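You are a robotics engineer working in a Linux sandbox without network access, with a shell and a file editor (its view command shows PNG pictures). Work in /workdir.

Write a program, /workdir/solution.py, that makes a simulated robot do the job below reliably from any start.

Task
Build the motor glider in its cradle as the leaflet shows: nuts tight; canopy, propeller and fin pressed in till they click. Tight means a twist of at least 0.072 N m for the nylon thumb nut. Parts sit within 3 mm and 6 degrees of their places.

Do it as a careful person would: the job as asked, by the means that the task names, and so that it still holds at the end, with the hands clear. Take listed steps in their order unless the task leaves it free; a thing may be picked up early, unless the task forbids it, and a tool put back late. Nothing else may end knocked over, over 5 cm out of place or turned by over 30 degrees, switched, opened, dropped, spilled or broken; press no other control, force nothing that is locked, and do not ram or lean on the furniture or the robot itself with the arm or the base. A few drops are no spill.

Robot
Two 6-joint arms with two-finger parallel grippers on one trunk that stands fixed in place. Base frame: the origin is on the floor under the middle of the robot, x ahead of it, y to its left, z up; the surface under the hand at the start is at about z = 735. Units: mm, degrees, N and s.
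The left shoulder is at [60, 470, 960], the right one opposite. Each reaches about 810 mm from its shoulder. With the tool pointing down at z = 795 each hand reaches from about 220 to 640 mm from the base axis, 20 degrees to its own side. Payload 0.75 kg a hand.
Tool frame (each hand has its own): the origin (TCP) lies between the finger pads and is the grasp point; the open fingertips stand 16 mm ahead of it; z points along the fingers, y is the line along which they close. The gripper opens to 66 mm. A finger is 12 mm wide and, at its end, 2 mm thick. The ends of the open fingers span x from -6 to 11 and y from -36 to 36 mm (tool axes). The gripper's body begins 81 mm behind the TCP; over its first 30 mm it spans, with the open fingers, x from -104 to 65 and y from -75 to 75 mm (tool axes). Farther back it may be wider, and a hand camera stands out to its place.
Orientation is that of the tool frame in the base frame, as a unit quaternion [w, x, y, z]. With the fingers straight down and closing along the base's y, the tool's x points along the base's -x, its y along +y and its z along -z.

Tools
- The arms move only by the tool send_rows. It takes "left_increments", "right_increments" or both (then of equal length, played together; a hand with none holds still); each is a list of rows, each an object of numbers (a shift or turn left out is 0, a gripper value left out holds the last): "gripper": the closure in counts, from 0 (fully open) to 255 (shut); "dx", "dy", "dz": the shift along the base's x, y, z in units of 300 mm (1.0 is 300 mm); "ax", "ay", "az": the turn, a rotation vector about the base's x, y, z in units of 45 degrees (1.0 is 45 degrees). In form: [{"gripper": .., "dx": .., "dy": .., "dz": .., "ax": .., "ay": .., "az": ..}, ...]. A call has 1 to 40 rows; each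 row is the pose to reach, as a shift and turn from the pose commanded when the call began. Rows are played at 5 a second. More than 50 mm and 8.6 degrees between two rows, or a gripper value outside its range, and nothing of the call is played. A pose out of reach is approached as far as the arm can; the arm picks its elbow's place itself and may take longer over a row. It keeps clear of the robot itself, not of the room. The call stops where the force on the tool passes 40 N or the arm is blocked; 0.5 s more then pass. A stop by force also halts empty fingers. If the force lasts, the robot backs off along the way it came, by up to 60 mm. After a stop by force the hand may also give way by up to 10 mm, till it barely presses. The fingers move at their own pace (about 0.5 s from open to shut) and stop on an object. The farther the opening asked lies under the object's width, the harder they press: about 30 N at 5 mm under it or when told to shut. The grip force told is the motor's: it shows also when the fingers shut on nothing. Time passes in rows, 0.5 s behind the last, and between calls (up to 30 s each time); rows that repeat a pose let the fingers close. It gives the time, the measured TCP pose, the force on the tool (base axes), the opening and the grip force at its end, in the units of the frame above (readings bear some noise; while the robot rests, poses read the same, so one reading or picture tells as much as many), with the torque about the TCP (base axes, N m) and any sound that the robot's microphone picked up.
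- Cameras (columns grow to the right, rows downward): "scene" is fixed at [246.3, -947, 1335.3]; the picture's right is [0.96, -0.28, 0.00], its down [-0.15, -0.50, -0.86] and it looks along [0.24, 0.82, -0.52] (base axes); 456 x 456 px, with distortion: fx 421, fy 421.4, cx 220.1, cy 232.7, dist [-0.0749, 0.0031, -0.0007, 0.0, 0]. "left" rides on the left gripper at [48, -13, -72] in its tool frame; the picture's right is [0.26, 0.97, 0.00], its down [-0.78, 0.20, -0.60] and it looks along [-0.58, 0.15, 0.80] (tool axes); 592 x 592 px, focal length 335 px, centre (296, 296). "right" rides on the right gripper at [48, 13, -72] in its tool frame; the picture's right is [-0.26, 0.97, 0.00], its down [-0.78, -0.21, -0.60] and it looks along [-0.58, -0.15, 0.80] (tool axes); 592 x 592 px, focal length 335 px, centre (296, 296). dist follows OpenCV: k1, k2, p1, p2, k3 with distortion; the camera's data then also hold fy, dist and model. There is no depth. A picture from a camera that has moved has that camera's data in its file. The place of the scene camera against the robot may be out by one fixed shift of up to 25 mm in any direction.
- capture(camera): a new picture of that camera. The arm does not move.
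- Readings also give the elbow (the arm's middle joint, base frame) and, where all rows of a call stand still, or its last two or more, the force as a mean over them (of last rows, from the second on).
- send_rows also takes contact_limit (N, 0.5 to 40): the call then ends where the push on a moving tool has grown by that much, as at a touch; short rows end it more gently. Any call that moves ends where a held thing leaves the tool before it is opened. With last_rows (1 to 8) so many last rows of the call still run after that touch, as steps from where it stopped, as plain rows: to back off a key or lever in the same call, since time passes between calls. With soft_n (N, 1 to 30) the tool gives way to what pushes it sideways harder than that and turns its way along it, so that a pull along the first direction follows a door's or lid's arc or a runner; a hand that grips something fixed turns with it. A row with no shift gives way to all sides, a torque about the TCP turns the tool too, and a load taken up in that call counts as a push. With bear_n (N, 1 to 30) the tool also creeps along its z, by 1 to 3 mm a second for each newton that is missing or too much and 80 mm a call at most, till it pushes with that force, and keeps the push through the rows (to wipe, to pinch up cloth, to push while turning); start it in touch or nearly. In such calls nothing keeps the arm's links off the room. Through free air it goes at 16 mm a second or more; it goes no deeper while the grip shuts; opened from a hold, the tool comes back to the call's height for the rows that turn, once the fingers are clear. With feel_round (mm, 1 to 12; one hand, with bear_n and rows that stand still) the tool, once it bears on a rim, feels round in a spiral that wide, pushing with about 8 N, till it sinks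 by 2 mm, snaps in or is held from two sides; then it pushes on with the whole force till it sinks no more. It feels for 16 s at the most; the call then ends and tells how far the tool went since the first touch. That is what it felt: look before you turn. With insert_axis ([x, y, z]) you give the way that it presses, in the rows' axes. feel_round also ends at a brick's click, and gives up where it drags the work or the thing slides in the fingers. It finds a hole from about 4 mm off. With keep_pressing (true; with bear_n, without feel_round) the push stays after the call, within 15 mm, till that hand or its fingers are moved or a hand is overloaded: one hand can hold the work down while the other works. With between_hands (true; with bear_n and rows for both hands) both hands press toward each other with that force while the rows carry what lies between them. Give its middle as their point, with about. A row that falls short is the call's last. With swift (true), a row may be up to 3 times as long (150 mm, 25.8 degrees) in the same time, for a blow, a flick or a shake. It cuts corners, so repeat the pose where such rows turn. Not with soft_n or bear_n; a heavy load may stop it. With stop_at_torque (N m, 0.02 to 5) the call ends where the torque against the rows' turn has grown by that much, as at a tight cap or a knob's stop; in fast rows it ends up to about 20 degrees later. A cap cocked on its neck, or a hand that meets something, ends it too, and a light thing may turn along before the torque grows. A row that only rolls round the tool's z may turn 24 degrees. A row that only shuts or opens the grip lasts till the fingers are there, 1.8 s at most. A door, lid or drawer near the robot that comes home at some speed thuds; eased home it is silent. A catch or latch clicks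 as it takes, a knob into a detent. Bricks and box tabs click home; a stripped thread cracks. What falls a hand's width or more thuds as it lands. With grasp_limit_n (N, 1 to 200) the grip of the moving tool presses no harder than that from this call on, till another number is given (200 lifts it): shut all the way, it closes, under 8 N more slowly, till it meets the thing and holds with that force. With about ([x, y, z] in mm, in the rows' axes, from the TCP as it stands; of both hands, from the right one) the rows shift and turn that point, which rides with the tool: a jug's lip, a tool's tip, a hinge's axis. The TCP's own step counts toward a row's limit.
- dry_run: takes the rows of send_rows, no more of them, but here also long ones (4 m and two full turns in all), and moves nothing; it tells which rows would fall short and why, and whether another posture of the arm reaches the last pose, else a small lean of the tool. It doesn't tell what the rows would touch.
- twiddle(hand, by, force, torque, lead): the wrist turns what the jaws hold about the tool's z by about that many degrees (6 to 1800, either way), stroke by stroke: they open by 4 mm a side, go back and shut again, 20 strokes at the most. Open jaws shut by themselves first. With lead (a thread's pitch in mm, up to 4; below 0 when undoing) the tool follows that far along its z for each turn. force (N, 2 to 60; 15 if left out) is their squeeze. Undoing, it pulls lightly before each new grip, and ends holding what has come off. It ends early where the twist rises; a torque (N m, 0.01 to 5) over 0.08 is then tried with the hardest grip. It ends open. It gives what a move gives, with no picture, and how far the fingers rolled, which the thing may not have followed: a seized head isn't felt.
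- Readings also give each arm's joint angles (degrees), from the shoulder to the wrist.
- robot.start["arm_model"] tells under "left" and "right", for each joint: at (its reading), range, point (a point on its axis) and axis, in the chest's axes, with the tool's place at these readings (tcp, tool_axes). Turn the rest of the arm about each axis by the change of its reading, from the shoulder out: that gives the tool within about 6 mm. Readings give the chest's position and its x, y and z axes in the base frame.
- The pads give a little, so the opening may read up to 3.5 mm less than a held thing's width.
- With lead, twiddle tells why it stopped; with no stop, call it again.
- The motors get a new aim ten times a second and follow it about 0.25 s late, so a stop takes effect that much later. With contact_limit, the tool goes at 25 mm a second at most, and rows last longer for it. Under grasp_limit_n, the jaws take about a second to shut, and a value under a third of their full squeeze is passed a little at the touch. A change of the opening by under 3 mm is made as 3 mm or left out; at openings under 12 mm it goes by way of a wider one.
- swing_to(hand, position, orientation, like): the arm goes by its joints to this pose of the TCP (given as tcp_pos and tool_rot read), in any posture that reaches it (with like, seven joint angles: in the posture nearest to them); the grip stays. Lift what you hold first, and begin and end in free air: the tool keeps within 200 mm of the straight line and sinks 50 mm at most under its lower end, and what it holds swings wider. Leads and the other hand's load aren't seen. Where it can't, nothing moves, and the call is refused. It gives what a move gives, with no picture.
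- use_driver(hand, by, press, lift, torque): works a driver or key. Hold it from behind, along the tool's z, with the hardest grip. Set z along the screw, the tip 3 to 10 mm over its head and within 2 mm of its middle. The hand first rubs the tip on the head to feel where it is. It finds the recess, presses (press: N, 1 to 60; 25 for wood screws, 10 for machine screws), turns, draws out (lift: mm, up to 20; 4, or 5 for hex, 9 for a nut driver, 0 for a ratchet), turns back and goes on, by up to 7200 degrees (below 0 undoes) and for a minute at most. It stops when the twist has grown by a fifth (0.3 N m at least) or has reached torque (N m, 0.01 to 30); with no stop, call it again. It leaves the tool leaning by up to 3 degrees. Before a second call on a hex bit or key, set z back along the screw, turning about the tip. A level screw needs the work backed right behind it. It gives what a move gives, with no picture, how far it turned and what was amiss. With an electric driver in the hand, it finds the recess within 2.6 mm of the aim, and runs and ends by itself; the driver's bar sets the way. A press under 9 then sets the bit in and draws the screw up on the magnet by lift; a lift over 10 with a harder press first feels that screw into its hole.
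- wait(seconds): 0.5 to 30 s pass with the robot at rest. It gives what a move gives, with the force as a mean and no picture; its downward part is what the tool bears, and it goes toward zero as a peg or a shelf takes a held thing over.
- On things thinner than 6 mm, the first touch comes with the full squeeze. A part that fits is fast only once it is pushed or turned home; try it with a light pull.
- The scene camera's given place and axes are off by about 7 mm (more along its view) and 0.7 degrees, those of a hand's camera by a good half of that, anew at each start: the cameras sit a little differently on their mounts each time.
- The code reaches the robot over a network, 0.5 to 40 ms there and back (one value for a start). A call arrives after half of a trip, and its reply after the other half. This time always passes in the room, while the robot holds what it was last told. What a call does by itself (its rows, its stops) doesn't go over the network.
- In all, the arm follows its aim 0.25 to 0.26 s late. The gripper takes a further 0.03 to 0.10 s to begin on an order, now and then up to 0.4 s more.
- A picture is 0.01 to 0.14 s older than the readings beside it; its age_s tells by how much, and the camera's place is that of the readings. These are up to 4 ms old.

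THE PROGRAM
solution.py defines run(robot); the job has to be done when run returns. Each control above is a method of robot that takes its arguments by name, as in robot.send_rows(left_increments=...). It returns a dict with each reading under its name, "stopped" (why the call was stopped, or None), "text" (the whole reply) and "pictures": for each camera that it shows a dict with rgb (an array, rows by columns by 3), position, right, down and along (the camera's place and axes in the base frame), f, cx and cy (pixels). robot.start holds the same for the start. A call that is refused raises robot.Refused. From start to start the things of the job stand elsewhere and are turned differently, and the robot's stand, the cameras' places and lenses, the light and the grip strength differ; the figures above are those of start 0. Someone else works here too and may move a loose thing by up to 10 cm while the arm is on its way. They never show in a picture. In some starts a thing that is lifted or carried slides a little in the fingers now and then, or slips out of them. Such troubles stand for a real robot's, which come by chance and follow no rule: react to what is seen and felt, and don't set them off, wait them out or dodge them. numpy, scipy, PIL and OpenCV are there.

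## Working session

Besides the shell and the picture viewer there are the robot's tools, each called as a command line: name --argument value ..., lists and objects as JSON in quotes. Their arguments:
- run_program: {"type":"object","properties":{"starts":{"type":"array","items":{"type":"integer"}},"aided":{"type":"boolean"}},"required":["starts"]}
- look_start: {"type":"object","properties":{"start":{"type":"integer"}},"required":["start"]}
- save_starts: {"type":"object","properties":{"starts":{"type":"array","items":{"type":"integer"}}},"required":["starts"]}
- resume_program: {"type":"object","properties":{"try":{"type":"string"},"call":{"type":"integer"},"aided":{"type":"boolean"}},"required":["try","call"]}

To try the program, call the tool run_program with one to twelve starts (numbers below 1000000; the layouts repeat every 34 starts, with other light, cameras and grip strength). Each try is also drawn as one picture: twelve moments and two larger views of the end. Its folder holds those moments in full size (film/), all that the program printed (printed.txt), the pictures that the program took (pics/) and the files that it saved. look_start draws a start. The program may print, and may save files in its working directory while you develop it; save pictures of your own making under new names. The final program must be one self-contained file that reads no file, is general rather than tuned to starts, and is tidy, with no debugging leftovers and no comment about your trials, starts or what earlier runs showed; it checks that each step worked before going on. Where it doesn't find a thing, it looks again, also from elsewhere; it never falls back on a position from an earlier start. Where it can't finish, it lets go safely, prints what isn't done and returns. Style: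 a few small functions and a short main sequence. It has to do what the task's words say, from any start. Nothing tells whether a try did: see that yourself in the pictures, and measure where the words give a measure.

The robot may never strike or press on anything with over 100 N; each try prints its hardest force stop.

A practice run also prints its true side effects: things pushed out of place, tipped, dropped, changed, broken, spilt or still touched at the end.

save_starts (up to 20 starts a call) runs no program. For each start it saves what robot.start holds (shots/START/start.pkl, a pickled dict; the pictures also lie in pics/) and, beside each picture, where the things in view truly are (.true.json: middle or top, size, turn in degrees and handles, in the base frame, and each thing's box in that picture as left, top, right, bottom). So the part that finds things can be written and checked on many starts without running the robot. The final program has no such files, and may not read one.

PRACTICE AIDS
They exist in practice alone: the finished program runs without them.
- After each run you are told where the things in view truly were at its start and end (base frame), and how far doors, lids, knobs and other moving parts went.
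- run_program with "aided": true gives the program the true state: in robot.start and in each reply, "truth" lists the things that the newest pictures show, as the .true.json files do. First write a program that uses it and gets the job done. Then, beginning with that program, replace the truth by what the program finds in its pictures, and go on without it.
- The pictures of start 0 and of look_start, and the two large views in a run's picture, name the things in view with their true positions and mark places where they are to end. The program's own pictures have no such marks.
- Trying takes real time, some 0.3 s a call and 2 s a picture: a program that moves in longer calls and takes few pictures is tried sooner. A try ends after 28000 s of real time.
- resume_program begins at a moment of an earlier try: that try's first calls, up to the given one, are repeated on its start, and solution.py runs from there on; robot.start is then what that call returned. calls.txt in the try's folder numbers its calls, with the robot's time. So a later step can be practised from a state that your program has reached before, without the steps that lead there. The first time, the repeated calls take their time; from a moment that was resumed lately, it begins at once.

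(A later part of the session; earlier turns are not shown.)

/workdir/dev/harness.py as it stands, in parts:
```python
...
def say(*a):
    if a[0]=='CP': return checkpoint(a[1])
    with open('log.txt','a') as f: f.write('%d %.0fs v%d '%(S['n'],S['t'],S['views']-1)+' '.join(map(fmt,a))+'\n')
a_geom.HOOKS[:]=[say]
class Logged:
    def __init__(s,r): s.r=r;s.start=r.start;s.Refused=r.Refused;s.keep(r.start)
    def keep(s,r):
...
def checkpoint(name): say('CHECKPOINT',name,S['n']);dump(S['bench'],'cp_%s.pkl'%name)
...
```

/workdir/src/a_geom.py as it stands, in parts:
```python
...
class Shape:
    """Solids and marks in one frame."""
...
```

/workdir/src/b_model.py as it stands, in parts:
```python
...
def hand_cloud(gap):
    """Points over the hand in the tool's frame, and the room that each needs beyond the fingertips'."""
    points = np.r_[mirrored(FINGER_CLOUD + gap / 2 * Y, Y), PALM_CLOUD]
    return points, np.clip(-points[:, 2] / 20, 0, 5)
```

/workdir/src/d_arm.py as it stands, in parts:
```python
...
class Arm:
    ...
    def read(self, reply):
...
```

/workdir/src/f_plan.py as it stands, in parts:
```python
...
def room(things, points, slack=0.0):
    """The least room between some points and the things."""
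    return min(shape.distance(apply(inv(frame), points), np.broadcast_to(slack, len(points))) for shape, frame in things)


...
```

```bash
cd /workdir; cat dev/sv.py; cat dev/x13.py
```

```text
"""sv.py run v1 v2 ...: draws logged views with the model edges (state of the next view's dump if it exists)"""
from dv import *
from harness import restore
from h_job import *
def rd(r): return sorted(glob.glob(f'/workdir/runs/{r}*'))[0]
def load(r,i):
    d=pickle.load(open(rd(r)+'/v%03d.pkl'%i,'rb'));B=restore(d['state']);arm=B.arms[d['side']=='right'];return B,arm,View(d['pic'],d['camera']),d
if __name__=='__main__':
    ims=[];A=sys.argv[2:];size=int(A.pop(0)[1:]) if A[0][0]=='s' else 592
    for a in A:
        i,*f=a.split(':');B,arm,v,d=load(sys.argv[1],int(i));items=[(FUSELAGE,FUSELAGE_HOME if 'h' in f else B.fuselage),arm.hand]+[((squashed(arm),arm.tool@arm.hold) if p is arm.load else (p.shape,p.frame)) for p in B.parts if p.frame is not None]
        box=None
        for z in f:
            if z.isdigit(): w=int(z);c=v.project(apply(arm.tool,PINCH+(0,0,8)));x0,y0=np.clip(c-w/2,0,592-w).astype(int);box=(x0,y0,w,w)
        ims.append(lab(draw(v,[] if 'n' in f else items,box=box or (0,0,592,592),size=size,gam=.8),a))
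    n=min(len(ims),max(1,1500//size));ims+=[0*ims[0]]*(-len(ims)%n)
    cv2.imwrite('/workdir/pics/m.png',np.vstack([np.hstack(ims[i:i+n]) for i in range(0,len(ims),n)]))
from harness import *
import i_main,h_job
from i_main import *
from x9 import wake,tell
def survey(B,n):
    hope=np.where(np.all(np.abs(CELLS[:, :2]) < BOARD_HALF + 40, 1), 1.0, 0.2);C=outlooks(B);S['truth'].clear();B.robot.capture(camera='scene')
    for i in range(n):
        arm,tool,seen=C.pop(np.argmax([hope@s for _,_,s in C]));hope*=np.where(seen,.1,1);B.travel(arm,tool,66);arm.look();say('survey',i)
def run(robot):
    k=start_no();R,B=begin(robot);t0=time.time()
    try:
        wake(B);B.board_home=B.board_place();checkpoint('seen');tell(B)
        draw_board(B,HANDY);checkpoint('pulled');survey(B,7);say(S['truth']['blue project board'][0]);checkpoint('found');tell(B)
    except Trouble as t: say('TROUBLE',t);print('TROUBLE',t)
    print('cpu %.0f real %.0f sim %.0f'%(time.process_time(),time.time()-t0,S['t']))
```

View /workdir/start0/pics/000_scene.png

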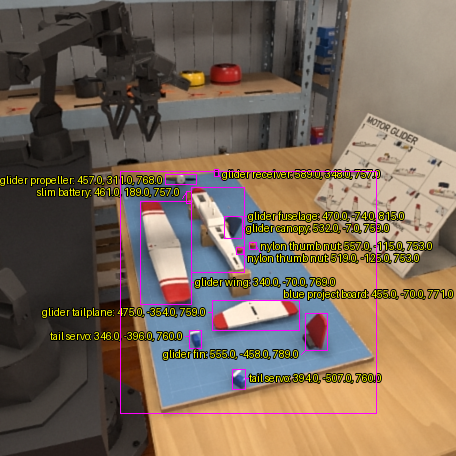

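```bash
cd /workdir; cat > dev/names.py <<'EOF'
import ast,builtins,symtable,re,collections
s=open('/workdir/final.py').read();top=symtable.symtable(s,'f','exec');defined={x.get_name() for x in top.get_symbols() if x.is_assigned() or x.is_imported() or x.is_namespace()}|set(dir(builtins))
def walk(t):
    for x in t.get_symbols():
        if x.is_global() and x.is_referenced() and x.get_name() not in defined: print('undefined',x.get_name(),t.get_name())
    for c in t.get_children(): walk(c)
walk(top)
words=collections.Counter(re.findall(r'[A-Za-z_]\w*',s));tree=ast.parse(s)
for n in ast.walk(tree):
    if isinstance(n,(ast.FunctionDef,ast.ClassDef)) and words[n.name]<2 and n.name!='run': print('unused',n.name)
    if isinstance(n,ast.Name) and isinstance(n.ctx,ast.Store) and words[n.id]<2: print('unused',n.id)
    if isinstance(n,ast.Attribute) and words[n.attr]<2 and isinstance(n.value,ast.Name) and n.value.id in('arm','bench','part','self','view','nut'): print('once',n.attr)
EOF
python dev/names.py; python - <<'EOF'
p='/workdir/dev/harness.py';s=open(p).read()
s=s.replace("+' '.join(map(fmt,a))+'\\n')\n","+' '.join(map(fmt,a))+'\\n')\n    if a[0]=='TROUBLE' and 'Traceback' in str(a[-1]): print(a[-1]);checkpoint('crash');raise Stop()\n",1)
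open(p,'w').write(s)
EOF
sed -n 8,14p dev/harness.py; df -h /workdir | tail -1; du -sh runs
```

```text
unused heading
once moment
def fmt(a): return '%.2f'%a if isinstance(a,(float,np.floating)) else re.sub(r'\s+',' ',str(a))
def say(*a):
    if a[0]=='CP': return checkpoint(a[1])
    with open('log.txt','a') as f: f.write('%d %.0fs v%d '%(S['n'],S['t'],S['views']-1)+' '.join(map(fmt,a))+'\n')
    if a[0]=='TROUBLE' and 'Traceback' in str(a[-1]): print(a[-1]);checkpoint('crash');raise Stop()
a_geom.HOOKS[:]=[say]
class Stop(BaseException): pass
/dev/vda        252G  5.6G   76G   7% /
3.9G	runs
```

run_program --starts '[171,172,173,174,175,176,177,178,179,180,181,182]' --aided true

```text
start 171: the program ran to its end; ended at 1901 s after 818 calls; force stops 0; side effects: none; picture: runs/046_start171/film.png
truly, at the start (base frame, mm): slim battery middle [521.0, 176.0, 757.0], turned 65.0 degrees; glider receiver middle [714.0, 311.0, 745.0], turned 149.0 degrees; tail servo middle [319.0, -157.0, 760.0], turned 113.0 degrees; tail servo middle [471.0, -497.0, 760.0], turned 147.0 degrees; glider wing middle [390.0, -70.0, 769.0], turned 0.0 degrees; glider tailplane middle [525.0, -354.0, 759.0], turned -90.0 degrees; glider canopy middle [615.0, 215.0, 759.0], turned -90.0 degrees; glider fin middle [605.0, -458.0, 789.0], turned -90.0 degrees; glider propeller middle [507.0, 311.0, 768.0], turned -180.0 degrees; glider fuselage middle [520.0, -74.0, 815.0], turned -90.0 degrees; blue project board middle [505.0, -70.0, 771.0], turned -90.0 degrees
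truly, at the end (base frame, mm): tail servo middle [523.0, -139.0, 814.0], turned -90.0 degrees; glider wing middle [523.0, -40.0, 837.0], turned -88.0 degrees; glider tailplane middle [524.0, -244.0, 813.0], turned -90.0 degrees; glider canopy middle [522.0, 55.0, 823.0], turned -90.0 degrees; nylon thumb nut middle [523.0, -62.0, 842.0], turned 158.0 degrees; glider fin middle [524.0, -247.0, 842.0], turned -91.0 degrees; blue project board middle [508.0, -67.0, 771.0], turned -89.0 degrees; glider fuselage middle [523.0, -71.0, 815.0], turned -90.0 degrees; carbon arm middle [249.0, 634.0, 952.0], turned 3.0 degrees; racing drone middle [458.0, 731.0, 963.0], turned -2.0 degrees
install: the receiver is not where it was
keep_in_reach: the nut is not where it was
install: stopped in row 4 (left hand): the held thing left the tool; the commanded pose is now the measured one
install: the tailplane does not sit right
install: the tailplane was missed
install: the tailplane was missed
install: the tailplane does not sit right
install: the tailplane does not sit right
install: the tailplane sits badly in the fingers
install: the tailplane does not sit right
install: the nut does not get tight
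STOPPED []
cpu 112 real 3409 sim 1901

start 172: the program ran to its end; ended at 570 s after 255 calls; force stops 0; side effects: none; picture: runs/046_start172/film.png
truly, at the start (base frame, mm): slim battery middle [465.0, 162.0, 757.0], turned -52.0 degrees; glider receiver middle [597.0, 331.0, 757.0], turned -3.0 degrees; tail servo middle [318.0, -300.0, 760.0], turned 7.0 degrees; tail servo middle [492.0, -206.0, 760.0], turned 156.0 degrees; glider wing middle [390.0, -70.0, 769.0], turned 0.0 degrees; glider tailplane middle [525.0, -354.0, 759.0], turned -90.0 degrees; glider canopy middle [571.0, 193.0, 759.0], turned 167.0 degrees; nylon thumb nut middle [576.0, -409.0, 753.0], turned 80.0 degrees; glider fin middle [605.0, -458.0, 789.0], turned -90.0 degrees; glider propeller middle [507.0, 311.0, 768.0], turned -180.0 degrees; glider fuselage middle [520.0, -74.0, 815.0], turned -90.0 degrees; blue project board middle [505.0, -70.0, 771.0], turned -90.0 degrees
truly, at the end (base frame, mm): slim battery middle [544.0, 85.0, 811.0], turned 82.0 degrees; tail servo middle [299.0, -259.0, 760.0], turned 0.0 degrees; tail servo middle [504.0, -176.0, 754.0], turned 164.0 degrees; glider wing middle [399.0, -41.0, 769.0], turned -8.0 degrees; glider tailplane middle [495.0, -341.0, 759.0], turned -98.0 degrees; glider canopy middle [616.0, 195.0, 759.0], turned 159.0 degrees; nylon thumb nut middle [622.0, 373.0, 753.0], turned -3.0 degrees; nylon thumb nut middle [540.0, -401.0, 753.0], turned 72.0 degrees; glider fin middle [553.0, -452.0, 789.0], turned -98.0 degrees; glider propeller middle [559.0, 319.0, 768.0], turned 173.0 degrees; carbon arm middle [249.0, 634.0, 952.0], turned 3.0 degrees; racing drone middle [458.0, 731.0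, 963.0], turned -2.0 degrees
install: the hand does not get there
install: the servo is not where it was
install: the servo cannot be reached
install: the servo cannot be reached
install: the servo cannot be reached
install: the servo cannot be reached
install: the servo cannot be reached
install: the servo is not where it was
Not done: servo, servo, canopy, propeller, tailplane, fin, wing, nut, nut
cpu 93 real 993 sim 570

start 173: the program ran to its end; ended at 1903 s after 902 calls; force stops 0; side effects: gl body tipped; picture: runs/046_start173/film.png
truly, at the start (base frame, mm): slim battery middle [534.0, 296.0, 757.0], turned -26.0 degrees; glider receiver middle [701.0, 365.0, 757.0], turned 109.0 degrees; tail servo middle [535.0, -372.0, 760.0], turned -40.0 degrees; tail servo middle [522.0, -201.0, 760.0], turned 33.0 degrees; glider wing middle [440.0, -20.0, 769.0], turned 0.0 degrees; glider tailplane middle [575.0, -304.0, 759.0], turned -90.0 degrees; glider canopy middle [594.0, 207.0, 759.0], turned -170.0 degrees; nylon thumb nut middle [636.0, 384.0, 753.0], turned 153.0 degrees; glider fin middle [655.0, -408.0, 789.0], turned -90.0 degrees; glider propeller middle [557.0, 361.0, 768.0], turned -180.0 degrees; carbon arm middle [299.0, 684.0, 952.0], turned 3.0 degrees; racing drone middle [508.0, 781.0, 963.0], turned -2.0 degrees; drone prop middle [696.0, 709.0, 953.0], turned -7.0 degrees
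truly, at the end (base frame, mm): slim battery middle [323.0, 25.0, 757.0], turned -81.0 degrees; glider receiver middle [331.0, -21.0, 757.0], turned 105.0 degrees; tail servo middle [321.0, -158.0, 774.0], turned 108.0 degrees; tail servo middle [339.0, -134.0, 769.0], turned -138.0 degrees; glider wing middle [299.0, -102.0, 769.0], turned 8.0 degrees; glider tailplane middle [445.0, -378.0, 759.0], turned -88.0 degrees; glider canopy middle [438.0, 107.0, 759.0], turned -88.0 degrees; nylon thumb nut middle [487.0, 311.0, 753.0], turned 155.0 degrees; nylon thumb nut middle [502.0, -145.0, 753.0], turned -138.0 degrees; glider fin middle [521.0, -480.0, 789.0], turned -88.0 degrees; glider propeller middle [406.0, 285.0, 768.0], turned -178.0 degrees; carbon arm middle [299.0, 684.0, 952.0], turned 3.0 degrees; glider fuselage middle [362.0, -109.0, 780.0], turned -83.0 degrees; blue project board middle [415.0, -97.0, 771.0], turned -88.0 degrees
truly, parts that move: spares mailer front wall turns from 90 (shut) to 0 (open) degrees: 0 at the start, 0 to 0 on the way, 0 at the end
search: not found: canopy
install: the servo was missed
install: the servo was missed
install: the servo was missed
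install: the servo was missed
install: the servo was missed
install: the servo was missed
install: the servo was missed
install: the servo was missed
install: the servo was missed
install: the servo does not sit right
install: the servo was missed
install: the canopy is not seen in its seat
install: not found: canopy
install: not found: canopy
install: the canopy cannot be reached
install: not found: canopy
install: not found: canopy
install: not found: canopy
STOPPED ['canopy', 'propeller', 'tailplane', 'fin', 'wing', 'nut', 'nut']
cpu 316 real 2732 sim 1903

start 174: the program ran to its end; ended at 1407 s after 693 calls; force stops 0; side effects: none; picture: runs/046_start174/film.png
truly, at the start (base frame, mm): slim battery middle [452.0, 332.0, 757.0], turned -142.0 degrees; glider receiver middle [658.0, 428.0, 757.0], turned -88.0 degrees; tail servo middle [454.0, -312.0, 760.0], turned -64.0 degrees; tail servo middle [533.0, -208.0, 760.0], turned -56.0 degrees; glider wing middle [440.0, -20.0, 769.0], turned 0.0 degrees; glider tailplane middle [575.0, -304.0, 759.0], turned -90.0 degrees; glider canopy middle [625.0, 221.0, 759.0], turned -19.0 degrees; nylon thumb nut middle [764.0, 352.0, 741.0], turned 150.0 degrees; nylon thumb nut middle [623.0, -81.0, 753.0], turned 174.0 degrees; glider fin middle [655.0, -408.0, 789.0], turned -90.0 degrees; glider propeller middle [557.0, 361.0, 768.0], turned -180.0 degrees; glider fuselage middle [570.0, -24.0, 815.0], turned -90.0 degrees; blue project board middle [555.0, -20.0, 771.0], turned -90.0 degrees
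truly, at the end (base frame, mm): tail servo middle [576.0, -52.0, 814.0], turned -88.0 degrees; tail servo middle [577.0, -83.0, 814.0], turned -88.0 degrees; glider wing middle [445.0, -17.0, 769.0], turned 2.0 degrees; glider tailplane middle [582.0, -188.0, 813.0], turned -88.0 degrees; glider canopy middle [570.0, 109.0, 823.0], turned -88.0 degrees; nylon thumb nut middle [672.0, 380.0, 753.0], turned -167.0 degrees; nylon thumb nut middle [631.0, -70.0, 753.0], turned 176.0 degrees; glider fin middle [622.0, -345.0, 756.0], turned -31.0 degrees; glider propeller middle [566.0, 198.0, 803.0], turned -178.0 degrees; carbon arm middle [299.0, 684.0, 952.0], turned 3.0 degrees; racing drone middle [508.0, 781.0, 963.0], turned -2.0 degrees
install: stopped in row 3 (left hand): the held thing left the tool; the commanded pose is now the measured one
install: the servo was missed
install: the servo was missed
install: the tailplane does not sit right
install: stopped in row 8 (right hand): the held thing left the tool; the commanded pose is now the measured one
install: the fin cannot be reached
install: not found: fin
install: the fin cannot be reached
install: not found: fin
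install: the fin cannot be reached
install: the fin cannot be reached
install: not found: fin
Not done: fin, wing, nut, nut
cpu 180 real 2136 sim 1407

start 175: the program ran to its end; ended at 1575 s after 712 calls; force stops 0; side effects: none; picture: runs/046_start175/film.png
truly, at the start (base frame, mm): slim battery middle [544.0, 440.0, 753.0], turned 118.0 degrees; glider receiver middle [746.0, 358.0, 757.0], turned -102.0 degrees; tail servo middle [530.0, -357.0, 760.0], turned -171.0 degrees; tail servo middle [425.0, -465.0, 760.0], turned 89.0 degrees; glider wing middle [440.0, -20.0, 769.0], turned 0.0 degrees; glider tailplane middle [575.0, -304.0, 759.0], turned -90.0 degrees; glider canopy middle [606.0, 279.0, 759.0], turned 92.0 degrees; glider fin middle [655.0, -408.0, 789.0], turned -90.0 degrees; glider propeller middle [557.0, 361.0, 768.0], turned -180.0 degrees; glider fuselage middle [570.0, -24.0, 815.0], turned -90.0 degrees; blue project board middle [555.0, -20.0, 771.0], turned -90.0 degrees
truly, at the end (base frame, mm): slim battery middle [593.0, 125.0, 811.0], turned -99.0 degrees; tail servo middle [566.0, -46.0, 817.0], turned -99.0 degrees; tail servo middle [358.0, -425.0, 760.0], turned 79.0 degrees; glider wing middle [444.0, 12.0, 769.0], turned -9.0 degrees; glider tailplane middle [531.0, -290.0, 759.0], turned -99.0 degrees; glider canopy middle [655.0, 281.0, 759.0], turned 83.0 degrees; nylon thumb nut middle [605.0, -146.0, 753.0], turned 29.0 degrees; glider fin middle [600.0, -406.0, 789.0], turned -99.0 degrees; glider propeller middle [615.0, 368.0, 768.0], turned 172.0 degrees; carbon arm middle [299.0, 684.0, 952.0], turned 3.0 degrees; racing drone middle [508.0, 781.0, 963.0], turned -2.0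 degrees; drone prop middle [163.0, 718.0, 953.0], turned 8.0 degrees; drone prop middle [696.0, 709.0, 953.0], turned -7.0 degrees
install: stopped in row 19 (left hand): the arm was blocked; the commanded pose is now the measured one
install: stopped in row 4 (left hand): the arm was blocked; the commanded pose is now the measured one
install: stopped in row 3 (left hand): the arm was blocked; the commanded pose is now the measured one
install: the battery is not where it was
install: the battery is not where it was
install: stopped in row 15 (left hand): the arm was blocked; the commanded pose is now the measured one
install: stopped in row 19 (right hand): the held thing left the tool; the commanded pose is now the measured one
install: the servo is not seen in its seat
install: not found: servo
install: not found: servo
install: not found: servo
install: not found: servo
install: not found: servo
install: not found: servo
Not done: servo, servo, canopy, propeller, tailplane, fin, wing, nut, nut
cpu 249 real 2265 sim 1575

start 176: the program ran to its end; ended at 1902 s after 930 calls; force stops 0; side effects: none; picture: runs/046_start176/film.png
truly, at the start (base frame, mm): slim battery middle [423.0, 212.0, 757.0], turned -67.0 degrees; glider receiver middle [529.0, 69.0, 757.0], turned -49.0 degrees; tail servo middle [407.0, -199.0, 760.0], turned -68.0 degrees; tail servo middle [312.0, -448.0, 760.0], turned 48.0 degrees; glider wing middle [340.0, -70.0, 769.0], turned 0.0 degrees; glider tailplane middle [475.0, -354.0, 759.0], turned -90.0 degrees; glider canopy middle [519.0, 189.0, 759.0], turned 94.0 degrees; nylon thumb nut middle [557.0, 301.0, 753.0], turned -88.0 degrees; glider fin middle [555.0, -458.0, 789.0], turned -90.0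 degrees; glider propeller middle [457.0, 311.0, 768.0], turned -180.0 degrees; glider fuselage middle [470.0, -74.0, 815.0], turned -90.0 degrees; blue project board middle [455.0, -70.0, 771.0], turned -90.0 degrees
truly, at the end (base frame, mm): glider wing middle [451.0, -52.0, 831.0], turned -88.0 degrees; glider tailplane middle [400.0, -236.0, 813.0], turned -90.0 degrees; glider canopy middle [399.0, 62.0, 825.0], turned -91.0 degrees; nylon thumb nut middle [494.0, 309.0, 753.0], turned -89.0 degrees; glider fin middle [400.0, -240.0, 842.0], turned -90.0 degrees; glider propeller middle [398.0, 150.0, 803.0], turned -180.0 degrees; carbon arm middle [199.0, 634.0, 952.0], turned 3.0 degrees; racing drone middle [408.0, 731.0, 963.0], turned -2.0 degrees
install: the servo was missed
install: the tailplane does not sit right
install: the tailplane was missed
install: the wing is not seen in its seat
install: not found: wing
install: not found: wing
install: not found: wing
install: not found: wing
install: not found: wing
install: not found: wing
install: not found: wing
STOPPED ['wing', 'nut', 'nut']
cpu 236 real 2910 sim 1902

start 177: the program ran to its end; ended at 517 s after 255 calls; force stops 0; side effects: none; picture: runs/046_start177/film.png
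truly, at the start (base frame, mm): slim battery middle [469.0, 41.0, 757.0], turned -103.0 degrees; glider receiver middle [564.0, 410.0, 757.0], turned 140.0 degrees; tail servo middle [399.0, -322.0, 760.0], turned 123.0 degrees; tail servo middle [420.0, -411.0, 760.0], turned -13.0 degrees; glider wing middle [390.0, -20.0, 769.0], turned 0.0 degrees; glider tailplane middle [525.0, -304.0, 759.0], turned -90.0 degrees; glider canopy middle [571.0, 259.0, 759.0], turned -141.0 degrees; nylon thumb nut middle [662.0, 352.0, 753.0], turned 113.0 degrees; nylon thumb nut middle [593.0, -69.0, 753.0], turned -76.0 degrees; glider fin middle [605.0, -408.0, 789.0], turned -90.0 degrees; glider propeller middle [507.0, 361.0, 768.0], turned -180.0 degrees; glider fuselage middle [520.0, -24.0, 815.0], turned -90.0 degrees; blue project board middle [505.0, -20.0, 771.0], turned -90.0 degrees
truly, at the end (base frame, mm): slim battery middle [526.0, 132.0, 811.0], turned -94.0 degrees; glider receiver middle [523.0, 93.0, 811.0], turned -96.0 degrees; tail servo middle [377.0, -295.0, 760.0], turned 119.0 degrees; tail servo middle [395.0, -384.0, 760.0], turned -16.0 degrees; glider wing middle [389.0, 7.0, 769.0], turned -4.0 degrees; glider tailplane middle [503.0, -286.0, 759.0], turned -94.0 degrees; glider canopy middle [591.0, 272.0, 759.0], turned -145.0 degrees; nylon thumb nut middle [690.0, 358.0, 753.0], turned 108.0 degrees; nylon thumb nut middle [588.0, -56.0, 753.0], turned -80.0 degrees; glider fin middle [568.0, -394.0, 789.0], turned -94.0 degrees; glider propeller middle [528.0, 377.0, 768.0], turned 176.0 degrees; carbon arm middle [249.0, 684.0, 952.0], turned 3.0 degrees
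install: the receiver is not where it was
install: the servo was missed
install: the servo was missed
install: the servo was missed
install: the servo was missed
install: the servo was missed
install: the servo was missed
install: the servo was missed
install: the servo was missed
Not done: servo, servo, canopy, propeller, tailplane, fin, wing, nut, nut
cpu 72 real 840 sim 517

start 178: the program ran to its end; ended at 1513 s after 645 calls; force stops 0; side effects: none; picture: runs/046_start178/film.png
truly, at the start (base frame, mm): slim battery middle [451.0, 350.0, 757.0], turned 102.0 degrees; glider receiver middle [698.0, 555.0, 742.0], turned -173.0 degrees; tail servo middle [400.0, -295.0, 760.0], turned 62.0 degrees; tail servo middle [454.0, -257.0, 760.0], turned -4.0 degrees; glider wing middle [440.0, 80.0, 769.0], turned 0.0 degrees; glider tailplane middle [575.0, -204.0, 759.0], turned -90.0 degrees; glider canopy middle [613.0, 357.0, 759.0], turned 25.0 degrees; nylon thumb nut middle [712.0, 438.0, 753.0], turned 104.0 degrees; nylon thumb nut middle [626.0, -274.0, 753.0], turned 19.0 degrees; glider fin middle [655.0, -308.0, 789.0], turned -90.0 degrees; glider propeller middle [557.0, 461.0, 768.0], turned -180.0 degrees; glider fuselage middle [570.0, 76.0, 815.0], turned -90.0 degrees; blue project board middle [555.0, 80.0, 771.0], turned -90.0 degrees
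truly, at the end (base frame, mm): tail servo middle [569.0, 35.0, 814.0], turned -92.0 degrees; tail servo middle [567.0, 3.0, 814.0], turned -92.0 degrees; glider wing middle [571.0, 102.0, 837.0], turned -92.0 degrees; glider tailplane middle [564.0, -103.0, 813.0], turned -92.0 degrees; glider canopy middle [574.0, 196.0, 825.0], turned -91.0 degrees; nylon thumb nut middle [572.0, 123.0, 842.0], turned -26.0 degrees; nylon thumb nut middle [570.0, 79.0, 842.0], turned 37.0 degrees; glider fin middle [563.0, -106.0, 842.0], turned -92.0 degrees; glider propeller middle [578.0, 284.0, 803.0], turned 178.0 degrees; carbon arm middle [299.0, 784.0, 952.0], turned 3.0 degrees
install: the servo does not sit right
install: the servo does not sit right
install: the nut is not seen in its seat
install: the nut does not sit right
install: the nut is not seen in its seat
The glider is built.
cpu 93 real 2719 sim 1513

start 179: the program ran to its end; ended at 1251 s after 535 calls; force stops 1, the hardest at 40 N; side effects: none; picture: runs/046_start179/film.png
truly, at the start (base frame, mm): slim battery middle [597.0, 455.0, 743.0], turned -17.0 degrees; glider receiver middle [696.0, 355.0, 757.0], turned -113.0 degrees; tail servo middle [462.0, -399.0, 760.0], turned 143.0 degrees; tail servo middle [490.0, -442.0, 760.0], turned -14.0 degrees; glider wing middle [440.0, -20.0, 769.0], turned 0.0 degrees; glider tailplane middle [575.0, -304.0, 759.0], turned -90.0 degrees; glider canopy middle [593.0, 262.0, 759.0], turned -83.0 degrees; nylon thumb nut middle [664.0, 77.0, 753.0], turned -147.0 degrees; nylon thumb nut middle [631.0, -64.0, 753.0], turned -79.0 degrees; glider fin middle [655.0, -408.0, 789.0], turned -90.0 degrees; glider propeller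 middle [557.0, 361.0, 768.0], turned -180.0 degrees; glider fuselage middle [570.0, -24.0, 815.0], turned -90.0 degrees; blue project board middle [555.0, -20.0, 771.0], turned -90.0 degrees
truly, at the end (base frame, mm): tail servo middle [576.0, -51.0, 814.0], turned -87.0 degrees; tail servo middle [577.0, -83.0, 814.0], turned -87.0 degrees; glider wing middle [573.0, 17.0, 837.0], turned -87.0 degrees; glider tailplane middle [583.0, -187.0, 813.0], turned -88.0 degrees; glider canopy middle [568.0, 111.0, 825.0], turned -89.0 degrees; nylon thumb nut middle [574.0, -6.0, 842.0], turned 176.0 degrees; nylon thumb nut middle [572.0, 38.0, 842.0], turned 120.0 degrees; glider fin middle [583.0, -191.0, 842.0], turned -88.0 degrees; glider propeller middle [564.0, 198.0, 803.0], turned -177.0 degrees; carbon arm middle [299.0, 684.0, 952.0], turned 3.0 degrees; racing drone middle [508.0, 781.0, 963.0], turned -2.0 degrees; drone prop middle [696.0, 709.0, 953.0], turned -7.0 degrees
install: the receiver is not where it was
install: the tailplane does not sit right
install: the tailplane does not sit right
return_board: stopped in row 1 (left hand): the force on the tool passed its limit at 40 N (the readings are from after the stop); the commanded pose is now the measured one
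The glider is built.
cpu 75 real 2403 sim 1251

start 180: the program ran to its end; ended at 1539 s after 577 calls; force stops 0; side effects: none; picture: runs/046_start180/film.png
truly, at the start (base frame, mm): slim battery middle [567.0, 444.0, 752.0], turned -47.0 degrees; glider receiver middle [741.0, 389.0, 757.0], turned 52.0 degrees; tail servo middle [476.0, -374.0, 760.0], turned -159.0 degrees; tail servo middle [420.0, -430.0, 760.0], turned -71.0 degrees; glider wing middle [440.0, -20.0, 769.0], turned 0.0 degrees; glider tailplane middle [575.0, -304.0, 759.0], turned -90.0 degrees; glider canopy middle [632.0, 199.0, 759.0], turned 115.0 degrees; nylon thumb nut middle [650.0, -78.0, 753.0], turned -159.0 degrees; glider fin middle [655.0, -408.0, 789.0], turned -90.0 degrees; glider propeller middle [557.0, 361.0, 768.0], turned -180.0 degrees; glider fuselage middle [570.0, -24.0, 815.0], turned -90.0 degrees; blue project board middle [555.0, -20.0, 771.0], turned -90.0 degrees
truly, at the end (base frame, mm): tail servo middle [575.0, -52.0, 814.0], turned -88.0 degrees; tail servo middle [577.0, -83.0, 814.0], turned -88.0 degrees; glider wing middle [573.0, 16.0, 837.0], turned -87.0 degrees; glider tailplane middle [581.0, -188.0, 813.0], turned -88.0 degrees; glider canopy middle [579.0, 110.0, 820.0], turned -89.0 degrees; nylon thumb nut middle [572.0, 37.0, 842.0], turned -28.0 degrees; glider fin middle [581.0, -192.0, 842.0], turned -88.0 degrees; glider propeller middle [565.0, 198.0, 803.0], turned -178.0 degrees; carbon arm middle [299.0, 684.0, 952.0], turned 3.0 degrees; racing drone middle [508.0, 781.0, 963.0], turned -2.0 degrees; drone prop middle [163.0, 718.0, 953.0], turned 8.0 degrees; drone prop middle [696.0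, 709.0, 953.0], turned -7.0 degrees
install: the servo was missed
keep_in_reach: the nut is not where it was
keep_in_reach: the nut cannot be reached
keep_in_reach: the nut cannot be reached
install: the tailplane does not sit right
install: the nut cannot be reached
install: the nut cannot be reached
install: the nut cannot be reached
install: the nut cannot be reached
install: the nut cannot be reached
install: the nut cannot be reached
install: the nut cannot be reached
install: the nut cannot be reached
Not done: nut
cpu 487 real 2957 sim 1539

start 181: the program ran to its end; ended at 1209 s after 486 calls; force stops 0; side effects: none; picture: runs/046_start181/film.png
truly, at the start (base frame, mm): slim battery middle [466.0, 348.0, 757.0], turned 122.0 degrees; glider receiver middle [643.0, 236.0, 757.0], turned 51.0 degrees; tail servo middle [459.0, -469.0, 760.0], turned -128.0 degrees; tail servo middle [438.0, -335.0, 760.0], turned -105.0 degrees; glider wing middle [440.0, -20.0, 769.0], turned 0.0 degrees; glider tailplane middle [575.0, -304.0, 759.0], turned -90.0 degrees; glider canopy middle [749.0, 373.0, 759.0], turned -164.0 degrees; nylon thumb nut middle [725.0, -430.0, 753.0], turned 57.0 degrees; glider fin middle [655.0, -408.0, 789.0], turned -90.0 degrees; glider propeller middle [557.0, 361.0, 768.0], turned -180.0 degrees; carbon arm middle [299.0, 684.0, 952.0], turned 3.0 degrees; racing drone middle [508.0, 781.0, 963.0], turned -2.0 degrees; drone prop middle [696.0, 709.0, 953.0], turned -7.0 degrees
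truly, at the end (base frame, mm): tail servo middle [574.0, -45.0, 814.0], turned -89.0 degrees; tail servo middle [574.0, -77.0, 814.0], turned -89.0 degrees; glider wing middle [572.0, 22.0, 837.0], turned -87.0 degrees; glider tailplane middle [577.0, -181.0, 813.0], turned -89.0 degrees; glider canopy middle [570.0, 117.0, 823.0], turned -89.0 degrees; nylon thumb nut middle [572.0, 44.0, 842.0], turned 129.0 degrees; nylon thumb nut middle [573.0, 0.0, 842.0], turned -8.0 degrees; glider fin middle [578.0, -185.0, 842.0], turned -89.0 degrees; glider propeller middle [568.0, 205.0, 803.0], turned -179.0 degrees; racing drone middle [508.0, 781.0, 963.0], turned -2.0 degrees
install: the tailplane does not sit right
install: the tailplane was missed
return_board: the board is not found
The glider is built.
cpu 68 real 2304 sim 1210

start 182: the program ran to its end; ended at 1017 s after 464 calls; force stops 3, the hardest at 45 N; side effects: none; picture: runs/046_start182/film.png
truly, at the start (base frame, mm): slim battery middle [570.0, 227.0, 757.0], turned 99.0 degrees; glider receiver middle [644.0, 411.0, 757.0], turned -14.0 degrees; tail servo middle [519.0, -136.0, 760.0], turned -105.0 degrees; tail servo middle [473.0, -438.0, 760.0], turned -106.0 degrees; glider wing middle [440.0, -20.0, 769.0], turned 0.0 degrees; glider tailplane middle [575.0, -304.0, 759.0], turned -90.0 degrees; glider canopy middle [651.0, 158.0, 759.0], turned 92.0 degrees; nylon thumb nut middle [703.0, 398.0, 753.0], turned 34.0 degrees; nylon thumb nut middle [611.0, -62.0, 753.0], turned 56.0 degrees; glider fin middle [655.0, -408.0, 789.0], turned -90.0 degrees; glider propeller middle [557.0, 361.0, 768.0], turned -180.0 degrees; glider fuselage middle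 [570.0, -24.0, 815.0], turned -90.0 degrees; blue project board middle [555.0, -20.0, 771.0], turned -90.0 degrees
truly, at the end (base frame, mm): slim battery middle [601.0, 282.0, 783.0], turned 86.0 degrees; glider receiver middle [579.0, 116.0, 826.0], turned 112.0 degrees; tail servo middle [508.0, -113.0, 760.0], turned -113.0 degrees; tail servo middle [423.0, -407.0, 760.0], turned -113.0 degrees; glider wing middle [444.0, 12.0, 769.0], turned -7.0 degrees; glider tailplane middle [541.0, -287.0, 759.0], turned -97.0 degrees; glider canopy middle [676.0, 162.0, 759.0], turned 85.0 degrees; nylon thumb nut middle [757.0, 394.0, 753.0], turned 27.0 degrees; nylon thumb nut middle [608.0, -51.0, 753.0], turned 49.0 degrees; glider fin middle [612.0, -400.0, 789.0], turned -97.0 degrees; glider propeller middle [602.0, 373.0, 768.0], turned 173.0 degrees; carbon arm middle [299.0, 684.0, 952.0], turned 3.0 degrees; racing drone middle [508.0, 781.0, 963.0], turned -2.0 degrees; glider fuselage middle [590.0, 147.0, 816.0], turned -95.0 degrees; drone prop middle [696.0, 709.0, 953.0], turned -7.0 degrees
install: stopped in row 9 (left hand): the force on the tool passed its limit at 43 N (the readings are from after the stop); the commanded pose is now the measured one
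install: stopped in row 9 (left hand): the force on the tool passed its limit at 45 N (the readings are from after the stop); the commanded pose is now the measured one
install: stopped in row 6 (left hand): the force on the tool passed its limit at 44 N (the readings are from after the stop); the commanded pose is now the measured one
install: the receiver is not where it was
install: the receiver sits badly in the fingers
install: the receiver is not seen in its seat
install: not found: receiver
install: not found: receiver
Not done: receiver, servo, servo, canopy, propeller, tailplane, fin, wing, nut, nut
cpu 158 real 1749 sim 1018
```

```bash
cd /workdir; for s in 171 172 173 174 175 176 177 178 179 180 181 182; do echo -n "$s: "; grep CHECKPOINT runs/046_start$s/log.txt | awk '{ if ($5 ~ /^(done|pulled|found)/) printf "%s@%s ", $5, $2 }'; echo; done; W=170 dev/lg 046_start177 400 | sed -n '/done1/,$p' | head -60
```

```text
171: pulled@69s found@144s done0@185s done1@273s done2@314s done3@359s done4@417s done5@620s done6@935s done7@996s done8@1066s done9@1588s done10@1852s 
172: pulled@61s found@121s done0@160s done1@208s 
173: pulled@68s found@256s done0@290s done1@332s done2@532s done3@777s 
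174: pulled@74s found@182s done0@226s done1@373s done2@496s done3@541s done4@595s done5@696s done6@778s 
175: pulled@66s found@190s done0@282s done1@323s 
176: pulled@20s found@72s done0@113s done1@187s done2@232s done3@349s done4@411s done5@658s done6@723s done7@780s 
177: pulled@72s found@135s done0@178s done1@240s 
178: pulled@57s found@138s done0@177s done1@283s done2@336s done3@472s done4@536s done5@598s done6@649s done7@704s done8@760s done9@1187s done10@1438s 
179: pulled@62s found@117s done0@162s done1@250s done2@294s done3@344s done4@395s done5@465s done6@567s done7@642s done8@682s done9@926s done10@1170s 
180: pulled@66s found@163s done0@202s done1@242s done2@286s done3@358s done4@411s done5@670s done6@748s done7@806s done8@850s done9@1142s 
181: pulled@81s found@129s done0@165s done1@229s done2@271s done3@312s done4@370s done5@430s done6@508s done7@569s done8@608s done9@845s done10@1116s 
182: pulled@69s found@157s done0@196s 
114 v43 CHECKPOINT done1 114
114 v43 PLAN servo right 24 True 5.05 5.00 [ 14.52 -38.04 54.21]
116 v44 measure servo [(44, 48)] [ 0.08 -0.11 0.02 0.07 0.02 0.86]
117 v44 rehearsed [-1.01 2.41 0.3 -0.04 -0.31 -0.06]
118 v44 rehearsed [ 0.15 0.1 0.35 0.15 0.01 -0.06]
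119 v45 measure servo [(54, 59)] [-0.04 0.06 0.02 0.05 0.04 0.3 ]
120 v45 arrived [-2.24 -0.39 -0.24 -0.13 0.22 -0.26] [-1. 0.8 1.1]
121 v45 arrived [ 0.35 -0.06 -0.29 -0.17 -0.13 0.32] [-1.5 0.8 0.5]
123 v45 gripped 15.20 32.90 11 [-0.1 0.16 -1.56] [-1.9 -0.5 0. ]
123 v45 TROUBLE install the servo was missed
130 v46 try servo [ -80.05 -390.84 12.85] [-0. -0. 1.] 0.93 1.00 30 30 0 0
130 v46 try servo [ -80.05 -390.84 12.85] [0. 0. 1.] 0.93 1.00 22 30 0 0
130 v46 try servo [ -79.9 -391.01 12.85] [ 0. -0. 1.] 0.92 1.00 30 30 0 0
130 v46 try servo [ -79.9 -391.01 12.85] [0. 0. 1.] 0.92 1.00 22 30 0 0
130 v46 try servo [ -82.63 -390.2 11. ] [-0. -1. -0.] 0.90 1.00 16 29 0 0
130 v46 try servo [ -82.63 -390.2 11. ] [ 0. 1. -0.] 0.90 1.00 16 29 0 0
130 v46 try servo [ -76.94 -390.19 11. ] [ 0. -1. 0.] 0.87 1.00 15 28 0 0
130 v46 try servo [ -76.94 -390.19 11. ] [-0. 1. 0.] 0.89 1.00 15 28 0 0
130 v46 try servo [ -79.69 -390.88 7.18] [-0.99 -0. 0.15] 0.91 1.00 20 28 0 0
130 v46 try servo [ -79.69 -390.88 7.18] [0.99 0. 0.15] 0.92 1.00 21 27 0 0
130 v46 try servo [ -77.08 -390.8 11. ] [ 0. -1. -0.] 0.90 1.00 20 29 0 0
130 v46 try servo [ -77.08 -390.8 11. ] [-0. 1. -0.] 0.90 1.00 18 29 0 0
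130 v46 try servo [ -77.35 -391.57 11. ] [-0. -1. -0.] 0.90 1.00 17 29 0 0
130 v46 try servo [ -77.35 -391.57 11. ] [ 0. 1. -0.] 0.89 1.00 17 29 0 0
130 v46 try servo [ -79.32 -386.89 12.85] [ 0. 0. -1.] 0.90 1.00 23 27 0 0
130 v46 try servo [ -79.32 -386.89 12.85] [-0. -0. -1.] 0.89 1.00 24 28 0 0
130 v46 try servo [ -81.26 -396.17 7.18] [-0.99 -0. 0.15] 0.86 1.00 18 25 0 0
130 v46 try servo [ -81.26 -396.17 7.18] [0.99 0. 0.15] 0.85 1.00 18 25 0 0
130 v46 try servo [ -80.23 -390.92 7.18] [-0.99 -0. 0.15] 0.91 1.00 21 27 0 0
130 v46 try servo [ -80.23 -390.92 7.18] [0.99 0. 0.15] 0.91 1.00 21 28 0 0
130 v46 hint servo 1.46 [ -80.02 -391.08 12.85] [-0. -0. 1.]
132 v47 try servo [ -79.82 -390.41 12.85] [-0. 0. 1.] 0.92 1.00 46 49 30 30
132 v47 try servo [ -79.82 -390.41 12.85] [ 0. -0. 1.] 0.92 1.00 26 53 22 30
132 v47 try servo [ -79.82 -390.44 12.85] [-0. 0. 1.] 0.93 1.00 45 48 30 30
132 v47 try servo [ -82.97 -389.87 11. ] [ 0. -1. 0.] 0.89 1.00 21 50 17 29
132 v47 try servo [ -82.97 -389.87 11. ] [-0. 1. -0.] 0.89 1.00 22 49 20 28
132 v47 try servo [ -77.44 -391.29 11. ] [-0. -1. 0.] 0.90 1.00 25 50 17 29
132 v47 try servo [ -77.44 -391.29 11. ] [0. 1. 0.] 0.89 1.00 29 50 16 28
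132 v47 try servo [ -81.52 -391.4 12.85] [-0. -0. -1.] 0.89 1.00 29 46 11 26
132 v47 try servo [ -81.52 -391.4 12.85] [ 0. 0. -1.] 0.89 1.00 29 46 11 26
132 v47 try servo [ -82.8 -389.18 11. ] [ 0. -1. 0.] 0.88 1.00 24 50 18 28
132 v47 try servo [ -77.74 -392.06 11. ] [-0. -1. -0.] 0.90 1.00 25 49 17 29
132 v47 try servo [ -81.51 -391.45 12.85] [-0. -0. -1.] 0.88 1.00 29 46 11 26
132 v47 try servo [ -81.51 -391.45 12.85] [ 0. 0. -1.] 0.87 1.00 29 46 11 27
132 v47 spotted servo 1.51 [ -79.78 -390.86 12.86] [-0. 0. 1.]
132 v47 PLAN servo right 24 True 5.02 5.00 [ 14.52 -38.04 54.21]
134 v48 measure servo [(48, 53)] [ 0.15 -0.13 0.01 0.06 0.02 1.22]
135 v48 rehearsed [ 1.7 0.92 4.63 0.35 -0.26 -0.47]
136 v48 rehearsed [-0.82 0.2 -0.7 -0.02 -0.32 -0.23]
137 v49 measure servo [(51, 59), (51, 59)] [-0.14 0.09 0.02 0.04 0.03 0.45]
138 v49 arrived [-1.54 -0.33 0.41 -0.09 0.3 -0.05] [-0.8 0.4 2. ]
139 v49 arrived [-0.16 0.15 -0.23 -0.02 0.05 -0.17] [-0.9 -0.8 0.2]
141 v49 gripped 15.60 32.90 11 [ 0.46 -0.06 -0.23] [-1. 0.5 1.7]
141 v49 TROUBLE install the servo was missed
145 v50 try servo [ -79.77 -390.67 12.85] [ 0. -0. 1.] 0.95 1.00 34 34 0 0
145 v50 try servo [ -79.77 -390.67 12.85] [-0. -0. 1.] 0.95 1.00 23 34 0 0
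145 v50 try servo [ -79.59 -390.72 12.85] [ 0. -0. 1.] 0.94 1.00 34 34 0 0
145 v50 try servo [ -79.59 -390.72 12.85] [-0. 0. 1.] 0.93 1.00 25 36 0 0
145 v50 try servo [ -77.05 -390.83 11. ] [ 0. -1. 0.] 0.90 1.00 18 35 0 0
145 v50 try servo [ -77.05 -390.83 11. ] [-0. 1. 0.] 0.88 1.00 18 35 0 0
```

```bash
cd /workdir; sed -i "s/(spare|mount|fingers)/(spare|mount|fingers|try)/" dev/lg; for s in 171 172 173 174 175 176 177 178 179 180 181 182; do echo -n "$s: "; grep -E "PLAN servo|gripped|PLAN" runs/046_start$s/log.txt | awk '/PLAN/{p=$5; g=$7; l=$9"/"$10} /gripped/{ if (p=="servo") printf "g%s(%s)=%s ", g, l, $5}'; echo; done; cd dev; python - <<'EOF'
from dv import *
from h_job import *
p=kit()[2]
horn=Shape(p.shape.solids[2:])
for i in list(range(16,28))+[28+2*k+j for k in (8,11,14) for j in (0,1)]:
    g=p.grips[i];print(i,g[:3,2].round(2),g[:3,0].round(2),round(room([(horn,inv(g))],hand_cloud(p.widths[i])[0]),1))
EOF
```

```text
171: g51(0.07/0.08)=20.70 g51(0.04/0.03)=20.70 
172: 
173: g22(11.99/0.05)=15.10 g22(11.97/0.05)=15.50 g22(11.97/0.05)=15.80 g22(11.96/0.05)=15.50 g22(11.99/0.05)=10.10 g22(0.08/0.29)=15.80 g22(0.07/0.29)=15.80 g22(0.09/0.29)=15.50 g22(0.06/0.29)=15.80 g22(0.03/0.29)=15.80 g22(0.05/0.29)=10.10 g51(1.83/0.38)=4.00 
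174: g24(5.03/4.99)=15.70 g24(5.05/4.99)=16.80 g24(5.04/4.99)=11.00 g21(12.97/5.00)=10.10 
175: g49(5.00/4.73)=20.90 
176: g49(5.00/4.67)=20.80 g22(0.04/0.03)=15.10 g39(32.12/29.97)=22.60 
177: g24(5.05/5.00)=15.20 g24(5.02/5.00)=15.60 g24(5.04/5.00)=15.60 g24(5.04/5.00)=15.40 g24(5.04/5.00)=16.80 g24(5.04/5.00)=15.60 g24(5.02/5.00)=15.60 g24(5.05/5.00)=15.40 
178: g39(30.00/29.87)=20.90 g43(19.98/20.23)=20.90 g43(24.07/19.82)=21.10 g15(11.44/20.01)=10.10 
179: g49(5.03/5.09)=20.80 g51(0.07/0.07)=20.80 
180: g51(0.02/0.08)=21.00 g22(0.06/0.18)=15.50 g50(0.05/0.18)=21.00 
181: g51(0.06/0.03)=20.80 g51(0.06/0.01)=20.80 
182: 
16 [ 0.   -0.26 -0.97] [ 0.    0.97 -0.26] 2.0
17 [ 0.   -0.26 -0.97] [ 0.   -0.97  0.26] 3.3
18 [ 0.   -0.17 -0.98] [ 0.    0.98 -0.17] 1.1
19 [ 0.   -0.17 -0.98] [ 0.   -0.98  0.17] 2.7
20 [ 0.   -0.09 -1.  ] [ 0.    1.   -0.09] 0.4
21 [ 0.   -0.09 -1.  ] [ 0.   -1.    0.09] 1.6
22 [ 0.  0. -1.] [-0.  1.  0.] -0.3
23 [ 0.  0. -1.] [ 0. -1.  0.] 0.8
24 [ 0.    0.09 -1.  ] [-0.    1.    0.09] -0.5
25 [ 0.    0.09 -1.  ] [ 0.   -1.   -0.09] 0.2
26 [ 0.    0.17 -0.98] [-0.    0.98  0.17] 0.0
27 [ 0.    0.17 -0.98] [ 0.   -0.98 -0.17] -0.6
44 [ 0.26  0.   -0.97] [-0.97  0.   -0.26] 4.2
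45 [ 0.26  0.   -0.97] [ 0.97 -0.    0.26] 4.2
50 [ 0.  0. -1.] [-1.  0.  0.] 4.4
51 [ 0.  0. -1.] [ 1. -0.  0.] 4.4
56 [-0.26  0.   -0.97] [-0.97  0.    0.26] 4.2
57 [-0.26  0.   -0.97] [ 0.97  0.   -0.26] 4.2
```

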